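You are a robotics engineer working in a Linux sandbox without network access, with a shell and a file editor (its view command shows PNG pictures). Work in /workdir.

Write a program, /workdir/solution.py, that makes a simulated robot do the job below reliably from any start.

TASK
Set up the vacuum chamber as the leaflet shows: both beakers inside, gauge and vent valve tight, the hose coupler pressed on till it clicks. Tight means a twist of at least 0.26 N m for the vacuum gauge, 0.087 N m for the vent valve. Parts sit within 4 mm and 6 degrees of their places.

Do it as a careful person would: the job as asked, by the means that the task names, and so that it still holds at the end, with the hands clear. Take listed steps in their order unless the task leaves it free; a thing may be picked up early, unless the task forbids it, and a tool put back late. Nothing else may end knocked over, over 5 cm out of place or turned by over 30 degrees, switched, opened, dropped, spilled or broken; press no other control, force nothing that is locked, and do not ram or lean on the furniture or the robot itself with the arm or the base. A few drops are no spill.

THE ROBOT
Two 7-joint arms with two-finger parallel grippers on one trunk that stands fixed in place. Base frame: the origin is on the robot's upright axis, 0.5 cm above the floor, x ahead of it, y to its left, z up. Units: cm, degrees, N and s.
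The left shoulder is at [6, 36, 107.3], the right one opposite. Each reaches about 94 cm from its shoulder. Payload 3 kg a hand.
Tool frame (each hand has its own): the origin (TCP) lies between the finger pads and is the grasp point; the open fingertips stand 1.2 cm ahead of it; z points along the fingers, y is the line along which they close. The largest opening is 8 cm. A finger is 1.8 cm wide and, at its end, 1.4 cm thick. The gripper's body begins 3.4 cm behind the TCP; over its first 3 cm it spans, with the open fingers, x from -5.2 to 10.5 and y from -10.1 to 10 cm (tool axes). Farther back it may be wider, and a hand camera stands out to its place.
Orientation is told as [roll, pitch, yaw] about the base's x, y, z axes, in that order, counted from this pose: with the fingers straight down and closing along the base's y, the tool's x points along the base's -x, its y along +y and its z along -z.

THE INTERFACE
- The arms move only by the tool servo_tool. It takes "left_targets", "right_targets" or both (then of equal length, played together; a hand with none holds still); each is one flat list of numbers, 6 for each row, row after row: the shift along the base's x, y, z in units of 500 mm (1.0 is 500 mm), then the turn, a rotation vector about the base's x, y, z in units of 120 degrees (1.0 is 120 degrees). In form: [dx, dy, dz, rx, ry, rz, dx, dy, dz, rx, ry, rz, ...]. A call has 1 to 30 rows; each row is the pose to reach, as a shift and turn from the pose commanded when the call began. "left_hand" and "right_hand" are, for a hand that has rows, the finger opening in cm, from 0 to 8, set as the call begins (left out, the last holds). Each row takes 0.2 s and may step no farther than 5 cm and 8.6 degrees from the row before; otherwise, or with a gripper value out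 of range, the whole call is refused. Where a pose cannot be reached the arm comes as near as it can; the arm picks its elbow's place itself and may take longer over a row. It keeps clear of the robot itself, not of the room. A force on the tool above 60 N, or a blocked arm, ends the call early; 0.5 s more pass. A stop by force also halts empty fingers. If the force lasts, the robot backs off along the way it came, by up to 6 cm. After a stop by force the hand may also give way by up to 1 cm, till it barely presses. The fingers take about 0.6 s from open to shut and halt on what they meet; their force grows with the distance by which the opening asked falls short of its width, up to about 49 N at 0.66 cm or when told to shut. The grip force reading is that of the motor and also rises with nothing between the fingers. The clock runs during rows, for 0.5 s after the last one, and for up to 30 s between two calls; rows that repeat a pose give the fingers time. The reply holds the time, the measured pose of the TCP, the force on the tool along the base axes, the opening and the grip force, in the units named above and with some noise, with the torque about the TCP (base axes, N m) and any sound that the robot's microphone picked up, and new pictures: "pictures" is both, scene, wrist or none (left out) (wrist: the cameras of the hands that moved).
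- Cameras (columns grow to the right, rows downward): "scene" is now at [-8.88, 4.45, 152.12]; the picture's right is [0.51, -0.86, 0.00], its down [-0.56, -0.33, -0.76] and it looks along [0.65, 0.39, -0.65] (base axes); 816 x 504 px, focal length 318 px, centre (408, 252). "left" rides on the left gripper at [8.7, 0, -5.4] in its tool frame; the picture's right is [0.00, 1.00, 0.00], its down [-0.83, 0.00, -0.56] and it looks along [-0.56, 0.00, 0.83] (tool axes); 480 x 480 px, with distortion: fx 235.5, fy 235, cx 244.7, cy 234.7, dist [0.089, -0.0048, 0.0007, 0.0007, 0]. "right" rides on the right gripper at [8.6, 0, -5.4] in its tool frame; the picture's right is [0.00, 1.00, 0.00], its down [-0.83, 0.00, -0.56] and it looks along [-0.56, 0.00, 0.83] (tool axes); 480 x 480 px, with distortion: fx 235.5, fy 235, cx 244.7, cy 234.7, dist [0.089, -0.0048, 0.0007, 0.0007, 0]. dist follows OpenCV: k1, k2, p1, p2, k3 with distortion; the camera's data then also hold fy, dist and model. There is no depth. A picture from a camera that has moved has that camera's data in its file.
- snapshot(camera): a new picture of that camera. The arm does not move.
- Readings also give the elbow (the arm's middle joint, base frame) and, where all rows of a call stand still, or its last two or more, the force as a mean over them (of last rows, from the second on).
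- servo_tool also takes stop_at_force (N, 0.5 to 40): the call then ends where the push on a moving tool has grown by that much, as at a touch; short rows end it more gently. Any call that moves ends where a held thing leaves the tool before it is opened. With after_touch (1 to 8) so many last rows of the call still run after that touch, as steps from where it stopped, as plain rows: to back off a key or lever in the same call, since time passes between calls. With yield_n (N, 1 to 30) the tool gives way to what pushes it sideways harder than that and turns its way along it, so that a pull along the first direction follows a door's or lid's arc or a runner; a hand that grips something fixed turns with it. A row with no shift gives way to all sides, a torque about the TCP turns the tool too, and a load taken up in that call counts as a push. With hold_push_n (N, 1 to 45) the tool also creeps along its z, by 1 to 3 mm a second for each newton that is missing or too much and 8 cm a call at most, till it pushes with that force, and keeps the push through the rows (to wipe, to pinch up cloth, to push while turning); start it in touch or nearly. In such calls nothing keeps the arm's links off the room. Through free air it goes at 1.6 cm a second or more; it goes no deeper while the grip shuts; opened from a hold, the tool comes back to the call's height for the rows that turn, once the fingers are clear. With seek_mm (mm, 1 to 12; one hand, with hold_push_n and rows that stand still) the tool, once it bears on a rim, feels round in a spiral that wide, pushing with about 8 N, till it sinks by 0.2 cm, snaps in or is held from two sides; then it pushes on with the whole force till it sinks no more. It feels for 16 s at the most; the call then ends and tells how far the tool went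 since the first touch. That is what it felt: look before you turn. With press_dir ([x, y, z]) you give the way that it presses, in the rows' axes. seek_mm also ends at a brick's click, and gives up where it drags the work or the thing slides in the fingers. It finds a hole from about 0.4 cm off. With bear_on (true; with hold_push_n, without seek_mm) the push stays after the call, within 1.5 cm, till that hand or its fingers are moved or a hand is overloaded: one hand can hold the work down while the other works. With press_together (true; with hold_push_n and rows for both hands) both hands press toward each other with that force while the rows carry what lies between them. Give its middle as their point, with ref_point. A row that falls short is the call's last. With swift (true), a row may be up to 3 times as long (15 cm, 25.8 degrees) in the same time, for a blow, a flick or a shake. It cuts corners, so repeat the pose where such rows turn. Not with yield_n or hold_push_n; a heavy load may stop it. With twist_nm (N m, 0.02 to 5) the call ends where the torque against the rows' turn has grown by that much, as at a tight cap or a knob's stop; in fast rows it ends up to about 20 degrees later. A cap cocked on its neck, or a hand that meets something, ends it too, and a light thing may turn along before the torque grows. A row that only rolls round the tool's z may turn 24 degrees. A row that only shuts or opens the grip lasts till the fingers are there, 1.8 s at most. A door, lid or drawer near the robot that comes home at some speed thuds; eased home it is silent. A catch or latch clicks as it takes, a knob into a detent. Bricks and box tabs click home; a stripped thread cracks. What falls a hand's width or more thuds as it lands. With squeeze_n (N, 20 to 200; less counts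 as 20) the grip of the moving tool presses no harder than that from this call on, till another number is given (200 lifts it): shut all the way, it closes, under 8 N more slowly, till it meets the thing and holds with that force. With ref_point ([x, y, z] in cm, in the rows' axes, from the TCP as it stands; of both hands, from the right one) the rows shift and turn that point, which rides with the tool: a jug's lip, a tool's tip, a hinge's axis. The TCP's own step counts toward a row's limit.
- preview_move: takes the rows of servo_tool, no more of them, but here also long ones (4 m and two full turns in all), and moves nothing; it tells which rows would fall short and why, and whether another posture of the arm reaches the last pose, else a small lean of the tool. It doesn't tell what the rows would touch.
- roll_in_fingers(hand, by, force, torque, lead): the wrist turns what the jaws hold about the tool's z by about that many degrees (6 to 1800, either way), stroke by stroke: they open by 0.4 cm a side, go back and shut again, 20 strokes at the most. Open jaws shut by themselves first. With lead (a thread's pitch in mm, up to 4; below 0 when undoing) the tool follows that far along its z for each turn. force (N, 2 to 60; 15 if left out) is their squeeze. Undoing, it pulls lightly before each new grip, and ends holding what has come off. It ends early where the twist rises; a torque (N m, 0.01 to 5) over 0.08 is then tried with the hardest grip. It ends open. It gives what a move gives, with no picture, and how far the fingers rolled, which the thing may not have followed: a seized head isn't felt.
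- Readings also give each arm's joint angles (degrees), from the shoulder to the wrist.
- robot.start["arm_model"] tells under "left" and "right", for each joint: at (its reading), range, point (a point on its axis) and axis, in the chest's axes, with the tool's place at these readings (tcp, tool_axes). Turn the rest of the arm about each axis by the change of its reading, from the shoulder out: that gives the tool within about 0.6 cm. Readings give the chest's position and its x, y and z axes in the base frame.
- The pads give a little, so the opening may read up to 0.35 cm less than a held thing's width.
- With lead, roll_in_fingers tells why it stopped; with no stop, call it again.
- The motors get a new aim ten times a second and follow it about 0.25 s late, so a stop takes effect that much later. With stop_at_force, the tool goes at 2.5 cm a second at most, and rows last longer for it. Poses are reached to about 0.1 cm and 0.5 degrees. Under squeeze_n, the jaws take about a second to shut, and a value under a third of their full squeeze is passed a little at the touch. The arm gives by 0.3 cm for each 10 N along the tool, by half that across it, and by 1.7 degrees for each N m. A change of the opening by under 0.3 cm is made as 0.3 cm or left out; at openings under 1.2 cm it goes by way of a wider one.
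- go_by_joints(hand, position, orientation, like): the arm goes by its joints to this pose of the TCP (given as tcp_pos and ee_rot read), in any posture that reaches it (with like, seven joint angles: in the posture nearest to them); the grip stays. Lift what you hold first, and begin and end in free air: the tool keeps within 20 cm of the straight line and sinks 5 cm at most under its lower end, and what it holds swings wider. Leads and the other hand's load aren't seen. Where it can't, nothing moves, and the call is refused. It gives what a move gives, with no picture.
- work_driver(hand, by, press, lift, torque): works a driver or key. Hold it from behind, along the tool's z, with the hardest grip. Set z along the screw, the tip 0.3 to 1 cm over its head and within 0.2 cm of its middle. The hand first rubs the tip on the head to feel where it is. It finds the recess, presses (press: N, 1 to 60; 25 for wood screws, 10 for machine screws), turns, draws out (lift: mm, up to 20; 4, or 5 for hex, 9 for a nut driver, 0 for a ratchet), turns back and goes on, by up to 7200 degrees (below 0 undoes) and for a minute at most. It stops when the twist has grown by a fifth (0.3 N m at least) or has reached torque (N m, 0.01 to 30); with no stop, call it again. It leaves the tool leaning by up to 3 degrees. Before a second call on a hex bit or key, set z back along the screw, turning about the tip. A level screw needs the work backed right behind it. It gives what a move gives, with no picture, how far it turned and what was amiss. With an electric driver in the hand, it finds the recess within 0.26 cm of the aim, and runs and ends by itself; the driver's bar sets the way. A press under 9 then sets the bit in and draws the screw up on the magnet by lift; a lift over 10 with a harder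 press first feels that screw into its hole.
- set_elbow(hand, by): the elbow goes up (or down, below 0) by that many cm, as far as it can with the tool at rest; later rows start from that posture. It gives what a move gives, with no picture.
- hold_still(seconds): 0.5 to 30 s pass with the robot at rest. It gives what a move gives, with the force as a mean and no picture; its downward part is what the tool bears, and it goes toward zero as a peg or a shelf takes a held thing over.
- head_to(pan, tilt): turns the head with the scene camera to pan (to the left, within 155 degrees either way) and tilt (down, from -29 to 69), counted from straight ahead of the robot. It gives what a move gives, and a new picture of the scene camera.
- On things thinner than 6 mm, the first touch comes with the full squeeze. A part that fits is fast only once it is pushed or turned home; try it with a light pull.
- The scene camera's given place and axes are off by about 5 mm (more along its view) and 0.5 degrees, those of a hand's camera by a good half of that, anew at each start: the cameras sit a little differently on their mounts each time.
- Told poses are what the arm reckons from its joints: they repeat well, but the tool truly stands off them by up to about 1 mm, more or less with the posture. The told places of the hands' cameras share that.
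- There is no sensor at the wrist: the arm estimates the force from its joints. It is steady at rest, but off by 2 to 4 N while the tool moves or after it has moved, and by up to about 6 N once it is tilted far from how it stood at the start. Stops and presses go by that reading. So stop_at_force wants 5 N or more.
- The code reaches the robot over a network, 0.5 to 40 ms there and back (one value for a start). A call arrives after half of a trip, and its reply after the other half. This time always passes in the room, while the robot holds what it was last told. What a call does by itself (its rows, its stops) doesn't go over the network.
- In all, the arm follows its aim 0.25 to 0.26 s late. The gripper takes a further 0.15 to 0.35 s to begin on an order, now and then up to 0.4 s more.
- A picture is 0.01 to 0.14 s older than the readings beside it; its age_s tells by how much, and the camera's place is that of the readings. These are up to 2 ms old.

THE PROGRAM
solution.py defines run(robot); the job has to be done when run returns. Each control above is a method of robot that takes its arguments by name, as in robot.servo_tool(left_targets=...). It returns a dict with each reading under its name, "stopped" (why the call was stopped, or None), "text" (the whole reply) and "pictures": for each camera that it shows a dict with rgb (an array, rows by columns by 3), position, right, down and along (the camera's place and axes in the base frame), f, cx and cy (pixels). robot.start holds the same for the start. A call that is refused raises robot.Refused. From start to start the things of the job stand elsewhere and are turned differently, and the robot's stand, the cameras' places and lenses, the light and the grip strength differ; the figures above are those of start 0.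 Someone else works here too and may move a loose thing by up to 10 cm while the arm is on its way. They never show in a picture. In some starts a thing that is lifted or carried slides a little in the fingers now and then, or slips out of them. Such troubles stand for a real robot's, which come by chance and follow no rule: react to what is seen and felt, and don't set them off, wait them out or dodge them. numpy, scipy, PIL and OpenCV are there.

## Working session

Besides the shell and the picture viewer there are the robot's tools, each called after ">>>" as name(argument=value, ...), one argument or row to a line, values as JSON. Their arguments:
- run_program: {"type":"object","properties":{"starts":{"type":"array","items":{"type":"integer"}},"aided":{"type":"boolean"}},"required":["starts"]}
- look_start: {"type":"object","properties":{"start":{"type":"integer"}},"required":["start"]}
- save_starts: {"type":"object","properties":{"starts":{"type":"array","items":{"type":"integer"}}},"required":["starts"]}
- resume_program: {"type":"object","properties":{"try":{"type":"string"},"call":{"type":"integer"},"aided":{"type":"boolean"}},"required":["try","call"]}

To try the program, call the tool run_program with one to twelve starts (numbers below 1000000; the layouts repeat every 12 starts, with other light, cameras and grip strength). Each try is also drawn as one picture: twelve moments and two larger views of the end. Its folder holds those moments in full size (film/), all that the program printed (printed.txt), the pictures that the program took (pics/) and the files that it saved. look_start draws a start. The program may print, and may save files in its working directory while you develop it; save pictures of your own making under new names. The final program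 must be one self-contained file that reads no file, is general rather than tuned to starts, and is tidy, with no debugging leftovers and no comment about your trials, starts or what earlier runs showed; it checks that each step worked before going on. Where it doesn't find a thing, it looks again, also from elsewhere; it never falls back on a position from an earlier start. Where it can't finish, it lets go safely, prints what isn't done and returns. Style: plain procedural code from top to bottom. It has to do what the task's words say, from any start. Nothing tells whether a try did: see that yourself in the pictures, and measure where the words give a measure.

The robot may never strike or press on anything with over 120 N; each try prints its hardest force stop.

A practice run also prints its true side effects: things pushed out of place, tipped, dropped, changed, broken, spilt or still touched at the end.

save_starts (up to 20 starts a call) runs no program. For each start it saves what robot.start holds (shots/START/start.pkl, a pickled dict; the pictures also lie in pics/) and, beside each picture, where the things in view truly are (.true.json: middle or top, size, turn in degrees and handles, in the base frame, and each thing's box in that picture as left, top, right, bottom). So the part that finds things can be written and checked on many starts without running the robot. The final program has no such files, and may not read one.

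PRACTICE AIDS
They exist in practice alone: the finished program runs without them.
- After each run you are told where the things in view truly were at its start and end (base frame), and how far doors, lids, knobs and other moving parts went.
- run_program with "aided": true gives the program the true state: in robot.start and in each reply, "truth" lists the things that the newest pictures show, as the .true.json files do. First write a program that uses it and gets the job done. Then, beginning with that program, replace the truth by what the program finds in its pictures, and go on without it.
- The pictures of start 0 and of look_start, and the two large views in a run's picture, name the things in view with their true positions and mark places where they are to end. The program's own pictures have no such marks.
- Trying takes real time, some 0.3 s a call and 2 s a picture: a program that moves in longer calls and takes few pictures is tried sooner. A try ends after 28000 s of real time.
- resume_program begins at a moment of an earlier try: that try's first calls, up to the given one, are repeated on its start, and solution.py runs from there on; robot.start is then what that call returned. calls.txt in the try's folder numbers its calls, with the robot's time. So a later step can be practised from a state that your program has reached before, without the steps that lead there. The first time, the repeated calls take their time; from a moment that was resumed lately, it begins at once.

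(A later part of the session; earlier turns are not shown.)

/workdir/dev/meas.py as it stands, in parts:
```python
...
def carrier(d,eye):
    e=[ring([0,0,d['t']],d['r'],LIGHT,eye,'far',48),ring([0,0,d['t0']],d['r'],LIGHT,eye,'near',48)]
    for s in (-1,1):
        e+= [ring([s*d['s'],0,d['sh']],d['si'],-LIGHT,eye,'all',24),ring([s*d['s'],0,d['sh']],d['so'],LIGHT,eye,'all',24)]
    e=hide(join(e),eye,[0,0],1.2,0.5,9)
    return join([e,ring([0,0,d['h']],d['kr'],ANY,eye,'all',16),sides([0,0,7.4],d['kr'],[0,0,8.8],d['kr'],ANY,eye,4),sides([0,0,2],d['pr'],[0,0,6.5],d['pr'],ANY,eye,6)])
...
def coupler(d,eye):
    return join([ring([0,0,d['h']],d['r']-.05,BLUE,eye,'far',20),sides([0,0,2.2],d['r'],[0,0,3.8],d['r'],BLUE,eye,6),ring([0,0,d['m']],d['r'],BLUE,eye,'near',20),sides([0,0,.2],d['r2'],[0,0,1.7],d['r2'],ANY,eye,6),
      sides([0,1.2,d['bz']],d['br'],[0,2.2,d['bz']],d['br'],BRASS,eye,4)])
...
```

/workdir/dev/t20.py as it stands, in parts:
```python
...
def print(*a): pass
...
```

>>> run_program(
  starts=[14400,15601,16802,18003,19204,20405,21606,22807,24020,25209,26410,27611],
)

```text
start 14400: the program ran to its end; ended at 1236 s after 530 calls; force stops 0; side effects: none; picture: runs/038_start14400/film.png
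truly, at the start (base frame, cm): vacuum pot middle [78.7, 37.2, 78.7], turned 113.0 degrees; cup carrier middle [56.3, 40.8, 78.0], turned 91.0 degrees; silicone beaker middle [67.0, 54.8, 77.5], turned -79.0 degrees; rim gasket middle [52.8, 68.3, 74.3], turned 10.0 degrees; chamber lid middle [65.8, 10.9, 76.5], turned -72.0 degrees; vacuum gauge middle [60.4, -15.2, 74.6], turned -43.0 degrees; vent valve middle [59.1, -5.9, 75.0], turned -41.0 degrees; hose coupler middle [72.4, -17.8, 77.5], turned -85.0 degrees; fittings holder middle [71.2, -11.1, 75.3], turned -85.0 degrees
truly, at the end (base frame, cm): vacuum pot middle [61.1, 33.3, 78.7], turned 114.0 degrees; cup carrier middle [61.3, 33.3, 78.5], turned 91.0 degrees; silicone beaker middle [61.3, 37.9, 78.5], turned -79.0 degrees; silicone beaker middle [61.3, 28.6, 78.5], turned 161.0 degrees; rim gasket middle [61.1, 33.4, 83.8], turned 10.0 degrees; chamber lid middle [61.1, 33.5, 87.0], turned -90.0 degrees; vacuum gauge middle [61.1, 33.5, 90.4], turned -30.0 degrees; vent valve middle [61.1, 39.5, 89.2], turned 81.0 degrees; hose coupler middle [61.6, 27.5, 90.2], turned -90.0 degrees
Trying again: the gasket has moved
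The chamber is set up.

start 15601: the program ran to its end; ended at 1234 s after 539 calls; force stops 0; side effects: none; picture: runs/038_start15601/film.png
truly, at the start (base frame, cm): vacuum pot middle [87.6, 8.5, 78.7], turned -82.0 degrees; cup carrier middle [64.9, 11.3, 78.0], turned 13.0 degrees; silicone beaker middle [74.2, 27.2, 77.5], turned -54.0 degrees; silicone beaker middle [81.8, 44.0, 77.5], turned 178.0 degrees; rim gasket middle [65.8, 42.9, 74.3], turned -78.0 degrees; chamber lid middle [70.3, -8.5, 76.5], turned -83.0 degrees; vacuum gauge middle [77.9, -39.8, 74.6], turned -21.0 degrees; vent valve middle [65.9, -24.5, 75.0], turned 81.0 degrees; hose coupler middle [76.5, -34.2, 77.5], turned -87.0 degrees; fittings holder middle [75.6, -27.4, 75.3], turned -87.0 degrees
truly, at the end (base frame, cm): vacuum pot middle [67.1, 13.2, 78.7], turned -78.0 degrees; cup carrier middle [67.4, 13.0, 78.5], turned -86.0 degrees; silicone beaker middle [67.8, 8.4, 78.5], turned -24.0 degrees; silicone beaker middle [67.0, 17.6, 78.5], turned 178.0 degrees; rim gasket middle [67.2, 13.1, 83.8], turned -78.0 degrees; chamber lid middle [67.1, 13.2, 87.0], turned -85.0 degrees; vacuum gauge middle [67.1, 13.2, 90.4], turned -30.0 degrees; vent valve middle [66.6, 19.2, 89.2], turned 98.0 degrees; hose coupler middle [68.1, 7.0, 90.2], turned -120.0 degrees
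The chamber is set up.

start 16802: the program ran to its end; ended at 1237 s after 543 calls; force stops 0; side effects: none; picture: runs/038_start16802/film.png
truly, at the start (base frame, cm): vacuum pot middle [86.8, 5.8, 79.6], turned -93.0 degrees; cup carrier middle [61.1, 15.4, 78.9], turned -173.0 degrees; silicone beaker middle [78.5, 22.0, 78.4], turned -22.0 degrees; silicone beaker middle [69.7, 35.7, 78.4], turned 14.0 degrees; rim gasket middle [65.7, 50.4, 75.2], turned 99.0 degrees; chamber lid middle [70.1, -10.8, 77.4], turned -79.0 degrees; vacuum gauge middle [66.0, -28.0, 75.5], turned 12.0 degrees; vent valve middle [79.0, -47.4, 75.9], turned 80.0 degrees; hose coupler middle [78.1, -36.4, 78.4], turned -71.0 degrees; fittings holder middle [75.7, -30.1, 76.2], turned -73.0 degrees
truly, at the end (base frame, cm): vacuum pot middle [66.9, 11.1, 79.6], turned -97.0 degrees; cup carrier middle [67.1, 11.1, 79.4], turned 90.0 degrees; silicone beaker middle [67.1, 6.4, 79.4], turned 6.0 degrees; silicone beaker middle [67.2, 15.7, 79.4], turned 13.0 degrees; rim gasket middle [67.0, 11.1, 84.7], turned 96.0 degrees; chamber lid middle [66.9, 11.2, 87.9], turned -92.0 degrees; vacuum gauge middle [66.9, 11.2, 91.3], turned -34.0 degrees; vent valve middle [67.1, 17.2, 90.1], turned 147.0 degrees; hose coupler middle [67.3, 5.4, 91.1], turned -75.0 degrees
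Trying again: the gasket has moved
The chamber is set up.

start 18003: the program ran to its end; ended at 1299 s after 569 calls; force stops 0; side effects: none; picture: runs/038_start18003/film.png
truly, at the start (base frame, cm): vacuum pot middle [85.7, 3.6, 78.5], turned -84.0 degrees; cup carrier middle [63.2, 20.4, 77.8], turned 90.0 degrees; silicone beaker middle [85.2, 38.6, 77.3], turned 4.0 degrees; silicone beaker middle [81.6, 21.6, 77.3], turned -98.0 degrees; rim gasket middle [57.1, 45.8, 74.1], turned 85.0 degrees; chamber lid middle [67.0, -8.8, 76.3], turned -81.0 degrees; vacuum gauge middle [65.2, -26.7, 74.4], turned 151.0 degrees; vent valve middle [69.7, -44.5, 74.8], turned -66.0 degrees; hose coupler middle [74.8, -38.5, 77.3], turned -77.0 degrees; fittings holder middle [72.6, -32.0, 75.1], turned -77.0 degrees; vacuum hose middle [97.7, -23.5, 74.6]
truly, at the end (base frame, cm): vacuum pot middle [64.1, 13.2, 78.5], turned -83.0 degrees; cup carrier middle [64.3, 13.1, 78.3], turned 91.0 degrees; silicone beaker middle [64.2, 17.6, 78.3], turned -70.0 degrees; silicone beaker middle [64.4, 8.4, 78.3], turned -97.0 degrees; rim gasket middle [64.1, 13.3, 83.6], turned 90.0 degrees; chamber lid middle [64.0, 13.3, 86.8], turned -89.0 degrees; vacuum gauge middle [64.0, 13.3, 90.3], turned -150.0 degrees; vent valve middle [63.9, 19.3, 89.0], turned 77.0 degrees; hose coupler middle [64.7, 7.1, 90.0], turned -105.0 degrees
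Trying again: the carrier has moved
The chamber is set up.

start 19204: the program ran to its end; ended at 1275 s after 551 calls; force stops 0; side effects: none; picture: runs/038_start19204/film.png
truly, at the start (base frame, cm): vacuum pot middle [83.3, 18.9, 79.5], turned -173.0 degrees; cup carrier middle [63.6, 21.4, 78.7], turned -85.0 degrees; silicone beaker middle [69.9, 7.7, 78.2], turned 150.0 degrees; silicone beaker middle [82.5, 36.1, 78.2], turned 42.0 degrees; rim gasket middle [62.8, 46.3, 75.0], turned -79.0 degrees; chamber lid middle [72.2, -8.7, 77.2], turned -80.0 degrees; vacuum gauge middle [61.8, -34.9, 75.3], turned 113.0 degrees; vent valve middle [68.1, -44.6, 75.7], turned -169.0 degrees; hose coupler middle [68.7, -38.9, 78.2], turned -86.0 degrees; fittings holder middle [67.7, -32.1, 76.0], turned -86.0 degrees
truly, at the end (base frame, cm): vacuum pot middle [64.0, 21.4, 79.5], turned -170.0 degrees; cup carrier middle [64.2, 21.4, 79.2], turned -88.0 degrees; silicone beaker middle [64.4, 16.6, 79.2], turned -90.0 degrees; silicone beaker middle [64.1, 26.0, 79.2], turned 90.0 degrees; rim gasket middle [64.0, 21.5, 84.5], turned -80.0 degrees; chamber lid middle [64.1, 21.6, 87.7], turned -89.0 degrees; vacuum gauge middle [64.1, 21.6, 91.2], turned 92.0 degrees; vent valve middle [64.0, 27.6, 89.9], turned 98.0 degrees; hose coupler middle [64.7, 15.3, 90.9], turned -121.0 degrees
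Trying again: the first beaker has moved
The chamber is set up.

start 20405: the program ran to its end; ended at 1224 s after 525 calls; force stops 0; side effects: none; picture: runs/038_start20405/film.png
truly, at the start (base frame, cm): vacuum pot middle [86.5, 2.0, 79.3], turned -77.0 degrees; cup carrier middle [65.3, 15.0, 78.6], turned -97.0 degrees; silicone beaker middle [60.4, 28.9, 78.1], turned -101.0 degrees; silicone beaker middle [82.1, 18.1, 78.1], turned 33.0 degrees; rim gasket middle [60.8, 45.4, 74.9], turned 76.0 degrees; chamber lid middle [65.4, -11.2, 77.1], turned -92.0 degrees; vacuum gauge middle [54.5, -24.5, 75.2], turned 148.0 degrees; vent valve middle [57.6, -45.6, 75.6], turned 16.0 degrees; hose coupler middle [66.0, -41.8, 78.1], turned -96.0 degrees; fittings holder middle [66.2, -35.0, 75.9], turned -96.0 degrees
truly, at the end (base frame, cm): vacuum pot middle [65.1, 11.3, 79.3], turned -75.0 degrees; cup carrier middle [65.0, 11.5, 79.1], turned 91.0 degrees; silicone beaker middle [64.7, 16.0, 79.1], turned -117.0 degrees; silicone beaker middle [65.1, 6.9, 79.1], turned 77.0 degrees; rim gasket middle [65.2, 11.3, 84.4], turned 75.0 degrees; chamber lid middle [65.2, 11.5, 87.6], turned -90.0 degrees; vacuum gauge middle [65.2, 11.5, 91.1], turned -153.0 degrees; vent valve middle [65.2, 17.5, 89.8], turned 99.0 degrees; hose coupler middle [65.7, 5.2, 90.8], turned -122.0 degrees
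Trying again: the pot has moved
The chamber is set up.

start 21606: the program ran to its end; ended at 1307 s after 564 calls; force stops 0; side effects: none; picture: runs/038_start21606/film.png
truly, at the start (base frame, cm): vacuum pot middle [86.4, -1.4, 79.3], turned -98.0 degrees; cup carrier middle [65.8, 22.8, 78.5], turned -100.0 degrees; silicone beaker middle [71.6, 4.9, 78.1], turned 20.0 degrees; silicone beaker middle [84.7, 18.3, 78.1], turned 56.0 degrees; rim gasket middle [72.3, 44.4, 74.8], turned 1.0 degrees; chamber lid middle [64.8, -10.6, 77.0], turned -88.0 degrees; vacuum gauge middle [62.2, -36.7, 75.1], turned -157.0 degrees; vent valve middle [55.9, -29.5, 75.5], turned -126.0 degrees; hose coupler middle [67.6, -42.6, 78.0], turned -88.0 degrees; fittings holder middle [66.9, -35.8, 75.8], turned -88.0 degrees
truly, at the end (base frame, cm): vacuum pot middle [67.0, 11.1, 79.3], turned -96.0 degrees; cup carrier middle [67.1, 11.1, 79.0], turned -89.0 degrees; silicone beaker middle [67.2, 6.5, 79.1], turned 5.0 degrees; silicone beaker middle [66.9, 15.7, 79.1], turned 101.0 degrees; rim gasket middle [67.0, 11.1, 84.3], turned -1.0 degrees; chamber lid middle [67.2, 11.2, 87.5], turned -89.0 degrees; vacuum gauge middle [67.2, 11.2, 91.0], turned -31.0 degrees; vent valve middle [67.1, 17.2, 89.8], turned 178.0 degrees; hose coupler middle [67.8, 5.3, 90.8], turned -75.0 degrees
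The chamber is set up.

start 22807: the program ran to its end; ended at 1272 s after 538 calls; force stops 0; side effects: none; picture: runs/038_start22807/film.png
truly, at the start (base frame, cm): vacuum pot middle [84.3, 12.4, 79.6], turned 1.0 degrees; cup carrier middle [62.2, 13.6, 78.8], turned 163.0 degrees; silicone beaker middle [82.9, 27.6, 78.3], turned -54.0 degrees; silicone beaker middle [81.4, 48.7, 78.3], turned -37.0 degrees; rim gasket middle [62.6, 40.1, 75.1], turned -77.0 degrees; chamber lid middle [67.0, -13.6, 77.3], turned -84.0 degrees; vacuum gauge middle [71.3, -47.6, 75.4], turned -154.0 degrees; vent valve middle [63.1, -32.9, 75.8], turned 66.0 degrees; hose coupler middle [71.8, -39.8, 78.3], turned -89.0 degrees; fittings holder middle [71.1, -33.0, 76.1], turned -89.0 degrees; vacuum hose middle [96.5, -25.4, 75.6]
truly, at the end (base frame, cm): vacuum pot middle [66.1, 8.8, 79.6], turned -3.0 degrees; cup carrier middle [66.3, 8.8, 79.3], turned 88.0 degrees; silicone beaker middle [66.5, 13.3, 79.3], turned -115.0 degrees; silicone beaker middle [66.1, 4.1, 79.3], turned -38.0 degrees; rim gasket middle [66.1, 8.8, 84.6], turned -76.0 degrees; chamber lid middle [66.0, 8.8, 87.8], turned -92.0 degrees; vacuum gauge middle [66.0, 8.8, 91.3], turned -149.0 degrees; vent valve middle [66.3, 14.8, 90.0], turned 74.0 degrees; hose coupler middle [66.3, 2.6, 91.0], turned -105.0 degrees
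Trying again: the gasket has moved
The chamber is set up.

start 24020: the program ran to its end; ended at 1297 s after 556 calls; force stops 0; side effects: none; picture: runs/038_start24020/film.png
truly, at the start (base frame, cm): vacuum pot middle [85.1, 28.2, 78.5], turned 14.0 degrees; cup carrier middle [63.6, 29.9, 77.8], turned -96.0 degrees; silicone beaker middle [89.3, 46.3, 77.3], turned -96.0 degrees; silicone beaker middle [81.4, 49.7, 77.3], turned -174.0 degrees; rim gasket middle [64.3, 55.9, 74.1], turned 109.0 degrees; chamber lid middle [75.0, 2.5, 76.3], turned -84.0 degrees; vacuum gauge middle [58.1, -22.6, 74.4], turned 4.0 degrees; vent valve middle [60.2, -14.1, 74.8], turned 29.0 degrees; hose coupler middle [70.9, -27.4, 77.3], turned -88.0 degrees; fittings holder middle [70.1, -20.6, 75.1], turned -88.0 degrees
truly, at the end (base frame, cm): vacuum pot middle [66.1, 21.8, 78.5], turned 13.0 degrees; cup carrier middle [66.3, 22.0, 78.3], turned -91.0 degrees; silicone beaker middle [66.3, 26.5, 78.3], turned -157.0 degrees; silicone beaker middle [66.1, 17.3, 78.3], turned 111.0 degrees; rim gasket middle [66.0, 21.8, 83.6], turned 108.0 degrees; chamber lid middle [65.8, 21.8, 86.8], turned -91.0 degrees; vacuum gauge middle [65.8, 21.8, 90.3], turned 180.0 degrees; vent valve middle [66.0, 27.8, 89.0], turned 88.0 degrees; hose coupler middle [66.3, 15.9, 90.0], turned -75.0 degrees
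Trying again: the first beaker has moved
The chamber is set up.

start 25209: the program ran to its end; ended at 1265 s after 539 calls; force stops 0; side effects: none; picture: runs/038_start25209/film.png
truly, at the start (base frame, cm): vacuum pot middle [84.6, -2.1, 78.3], turned -87.0 degrees; cup carrier middle [64.8, 15.4, 77.6], turned -98.0 degrees; silicone beaker middle [62.3, 1.0, 77.1], turned 105.0 degrees; silicone beaker middle [81.7, 14.1, 77.1], turned 118.0 degrees; rim gasket middle [79.9, 36.5, 73.9], turned 97.0 degrees; chamber lid middle [61.6, -17.1, 76.1], turned -94.0 degrees; vacuum gauge middle [53.4, -32.2, 74.2], turned -14.0 degrees; vent valve middle [61.7, -54.4, 74.6], turned 85.0 degrees; hose coupler middle [59.7, -47.6, 77.1], turned -100.0 degrees; fittings holder middle [60.3, -40.8, 74.9], turned -100.0 degrees
truly, at the end (base frame, cm): vacuum pot middle [68.0, 6.6, 78.3], turned -87.0 degrees; cup carrier middle [68.1, 6.7, 78.1], turned -90.0 degrees; silicone beaker middle [68.1, 2.2, 78.1], turned -29.0 degrees; silicone beaker middle [67.9, 11.4, 78.1], turned 120.0 degrees; rim gasket middle [68.1, 6.6, 83.4], turned 98.0 degrees; chamber lid middle [68.1, 6.7, 86.6], turned -89.0 degrees; vacuum gauge middle [68.1, 6.7, 90.0], turned -30.0 degrees; vent valve middle [67.9, 12.7, 88.8], turned 150.0 degrees; hose coupler middle [68.6, 0.2, 89.8], turned -136.0 degrees; fittings holder middle [60.3, -40.8, 74.9], turned -100.0 degrees
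The chamber is set up.

start 26410: the program ran to its end; ended at 1220 s after 521 calls; force stops 0; side effects: none; picture: runs/038_start26410/film.png
truly, at the start (base frame, cm): vacuum pot middle [79.3, 33.1, 79.7], turned -49.0 degrees; cup carrier middle [54.9, 41.7, 79.0], turned -74.0 degrees; silicone beaker middle [68.0, 49.1, 78.5], turned -55.0 degrees; silicone beaker middle [81.3, 50.6, 78.5], turned -15.0 degrees; rim gasket middle [55.2, 69.8, 75.3], turned 62.0 degrees; chamber lid middle [62.7, 8.5, 77.5], turned -77.0 degrees; vacuum gauge middle [81.1, 15.3, 75.6], turned -159.0 degrees; vent valve middle [73.3, -21.1, 76.0], turned 172.0 degrees; hose coupler middle [71.3, -16.4, 78.5], turned -78.0 degrees; fittings holder middle [69.3, -9.9, 76.3], turned -78.0 degrees; vacuum hose middle [93.6, 2.6, 75.8]
truly, at the end (base frame, cm): vacuum pot middle [60.1, 31.3, 79.7], turned -48.0 degrees; cup carrier middle [60.4, 31.4, 79.5], turned -89.0 degrees; silicone beaker middle [60.6, 26.7, 79.5], turned -69.0 degrees; silicone beaker middle [60.5, 36.0, 79.5], turned -15.0 degrees; rim gasket middle [60.2, 31.2, 84.8], turned 62.0 degrees; chamber lid middle [60.1, 31.1, 88.0], turned -89.0 degrees; vacuum gauge middle [60.1, 31.1, 91.5], turned -32.0 degrees; vent valve middle [60.0, 37.1, 90.2], turned 99.0 degrees; hose coupler middle [60.8, 25.3, 91.2], turned -74.0 degrees
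The chamber is set up.

start 27611: the program ran to its end; ended at 1314 s after 585 calls; force stops 0; side effects: none; picture: runs/038_start27611/film.png
truly, at the start (base frame, cm): vacuum pot middle [85.6, 8.5, 80.0], turned 179.0 degrees; cup carrier middle [60.6, 22.8, 79.3], turned 80.0 degrees; silicone beaker middle [84.0, 55.3, 78.8], turned -88.0 degrees; silicone beaker middle [83.6, 26.3, 78.8], turned -115.0 degrees; rim gasket middle [61.4, 53.7, 75.6], turned 115.0 degrees; chamber lid middle [64.4, -2.5, 77.8], turned -86.0 degrees; vacuum gauge middle [75.2, -41.3, 75.9], turned -124.0 degrees; vent valve middle [58.5, -29.0, 76.3], turned -48.0 degrees; hose coupler middle [68.5, -37.1, 78.8], turned -82.0 degrees; fittings holder middle [67.0, -30.4, 76.6], turned -82.0 degrees
truly, at the end (base frame, cm): vacuum pot middle [65.1, 19.1, 80.0], turned 178.0 degrees; cup carrier middle [65.3, 19.0, 79.8], turned 91.0 degrees; silicone beaker middle [65.3, 23.5, 79.8], turned 2.0 degrees; silicone beaker middle [65.6, 14.4, 79.8], turned -69.0 degrees; rim gasket middle [65.0, 19.2, 85.1], turned 112.0 degrees; chamber lid middle [64.9, 19.2, 88.3], turned -88.0 degrees; vacuum gauge middle [64.9, 19.2, 91.7], turned 75.0 degrees; vent valve middle [64.7, 25.2, 90.5], turned 91.0 degrees; hose coupler middle [65.6, 12.9, 91.5], turned -121.0 degrees
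Trying again: the second beaker has moved
The chamber is set up.
```

```bash
cd /workdir; cmp solution.py dev/final_038.py && cmp solution.py runs/038_start27611/solution.py && echo same file; python3 - <<'E'
import numpy as np
# pot, carrier(+turn), beaker, beaker, gasket, lid(+turn), gauge, valve, coupler(+turn)
D={14400:[(61.1,33.3,78.7),(61.3,33.3,78.5,91),(61.3,37.9,78.5),(61.3,28.6,78.5),(61.1,33.4,83.8),(61.1,33.5,87.0,-90),(61.1,33.5,90.4),(61.1,39.5,89.2),(61.6,27.5,90.2,-90)],
15601:[(67.1,13.2,78.7),(67.4,13.0,78.5,-86),(67.8,8.4,78.5),(67.0,17.6,78.5),(67.2,13.1,83.8),(67.1,13.2,87.0,-85),(67.1,13.2,90.4),(66.6,19.2,89.2),(68.1,7.0,90.2,-120)],
16802:[(66.9,11.1,79.6),(67.1,11.1,79.4,90),(67.1,6.4,79.4),(67.2,15.7,79.4),(67.0,11.1,84.7),(66.9,11.2,87.9,-92),(66.9,11.2,91.3),(67.1,17.2,90.1),(67.3,5.4,91.1,-75)],
18003:[(64.1,13.2,78.5),(64.3,13.1,78.3,91),(64.2,17.6,78.3),(64.4,8.4,78.3),(64.1,13.3,83.6),(64.0,13.3,86.8,-89),(64.0,13.3,90.3),(63.9,19.3,89.0),(64.7,7.1,90.0,-105)],
19204:[(64.0,21.4,79.5),(64.2,21.4,79.2,-88),(64.4,16.6,79.2),(64.1,26.0,79.2),(64.0,21.5,84.5),(64.1,21.6,87.7,-89),(64.1,21.6,91.2),(64.0,27.6,89.9),(64.7,15.3,90.9,-121)],
20405:[(65.1,11.3,79.3),(65.0,11.5,79.1,91),(64.7,16.0,79.1),(65.1,6.9,79.1),(65.2,11.3,84.4),(65.2,11.5,87.6,-90),(65.2,11.5,91.1),(65.2,17.5,89.8),(65.7,5.2,90.8,-122)],
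21606:[(67.0,11.1,79.3),(67.1,11.1,79.0,-89),(67.2,6.5,79.1),(66.9,15.7,79.1),(67.0,11.1,84.3),(67.2,11.2,87.5,-89),(67.2,11.2,91.0),(67.1,17.2,89.8),(67.8,5.3,90.8,-75)],
22807:[(66.1,8.8,79.6),(66.3,8.8,79.3,88),(66.5,13.3,79.3),(66.1,4.1,79.3),(66.1,8.8,84.6),(66.0,8.8,87.8,-92),(66.0,8.8,91.3),(66.3,14.8,90.0),(66.3,2.6,91.0,-105)],
24020:[(66.1,21.8,78.5),(66.3,22.0,78.3,-91),(66.3,26.5,78.3),(66.1,17.3,78.3),(66.0,21.8,83.6),(65.8,21.8,86.8,-91),(65.8,21.8,90.3),(66.0,27.8,89.0),(66.3,15.9,90.0,-75)],
25209:[(68.0,6.6,78.3),(68.1,6.7,78.1,-90),(68.1,2.2,78.1),(67.9,11.4,78.1),(68.1,6.6,83.4),(68.1,6.7,86.6,-89),(68.1,6.7,90.0),(67.9,12.7,88.8),(68.6,0.2,89.8,-136)],
26410:[(60.1,31.3,79.7),(60.4,31.4,79.5,-89),(60.6,26.7,79.5),(60.5,36.0,79.5),(60.2,31.2,84.8),(60.1,31.1,88.0,-89),(60.1,31.1,91.5),(60.0,37.1,90.2),(60.8,25.3,91.2,-74)],
27611:[(65.1,19.1,80.0),(65.3,19.0,79.8,91),(65.3,23.5,79.8),(65.6,14.4,79.8),(65.0,19.2,85.1),(64.9,19.2,88.3,-88),(64.9,19.2,91.7),(64.7,25.2,90.5),(65.6,12.9,91.5,-121)]}
h=lambda a:np.array([np.cos(np.radians(a)),np.sin(np.radians(a))]); n=np.linalg.norm
for s,r in D.items():
    P,C,B1,B2,G,L,Ga,V,K=[np.array(x[:2]) for x in r]; c,l,k=h(r[1][3]),h(r[5][3]),h(r[8][3]+90)
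    off=[n(C-P)]+[min(n(B-C-s_*4.6*c) for s_ in(-1,1)) for B in(B1,B2)]+[n(G-P),n(L-P),n(Ga-L),n(V-L+6*l),n(K-.6*k-L-6*l)]
    print(s,np.round(off,2),np.round([x[2]-r[0][2] for x in r[1:]],1))
E
```

```text
same file
14400 [0.2  0.08 0.13 0.1  0.2  0.   0.   0.1 ] [-0.2 -0.2 -0.2  5.1  8.3 11.7 10.5 11.5]
15601 [0.36 0.08 0.08 0.14 0.   0.   0.03 0.09] [-0.2 -0.2 -0.2  5.1  8.3 11.7 10.5 11.5]
16802 [0.2  0.1  0.1  0.1  0.1  0.   0.01 0.05] [-0.2 -0.2 -0.2  5.1  8.3 11.7 10.5 11.5]
18003 [0.22 0.1  0.1  0.1  0.14 0.   0.   0.05] [-0.2 -0.2 -0.2  5.1  8.3 11.8 10.5 11.5]
19204 [0.2  0.21 0.06 0.1  0.22 0.   0.   0.02] [-0.3 -0.3 -0.3  5.   8.2 11.7 10.4 11.4]
20405 [0.22 0.24 0.02 0.1  0.22 0.   0.   0.02] [-0.2 -0.2 -0.2  5.1  8.3 11.8 10.5 11.5]
21606 [0.1  0.02 0.12 0.   0.22 0.   0.   0.1 ] [-0.3 -0.2 -0.2  5.   8.2 11.7 10.5 11.5]
22807 [0.2  0.1  0.11 0.   0.1  0.   0.09 0.09] [-0.3 -0.3 -0.3  5.   8.2 11.7 10.4 11.4]
24020 [0.28 0.13 0.16 0.1  0.3  0.   0.1  0.06] [-0.2 -0.2 -0.2  5.1  8.3 11.8 10.5 11.5]
25209 [0.14 0.1  0.22 0.1  0.14 0.   0.1  0.07] [-0.2 -0.2 -0.2  5.1  8.3 11.7 10.5 11.5]
26410 [0.32 0.16 0.18 0.14 0.2  0.   0.   0.04] [-0.2 -0.2 -0.2  5.1  8.3 11.8 10.5 11.5]
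27611 [0.22 0.13 0.22 0.14 0.22 0.   0.01 0.02] [-0.2 -0.2 -0.2  5.1  8.3 11.7 10.5 11.5]
```

View /workdir/runs/038_start15601/film.png

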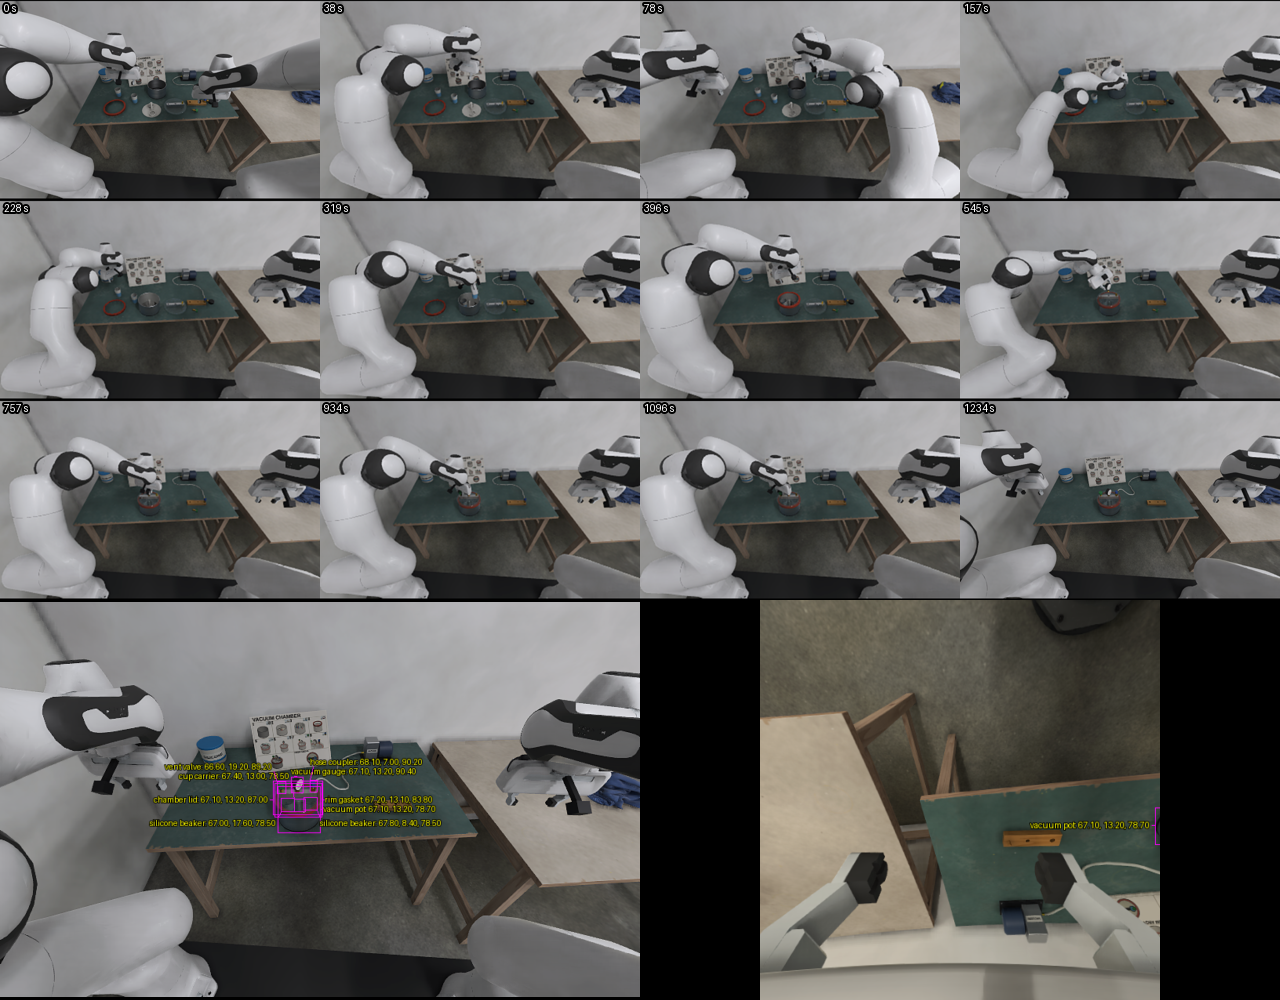

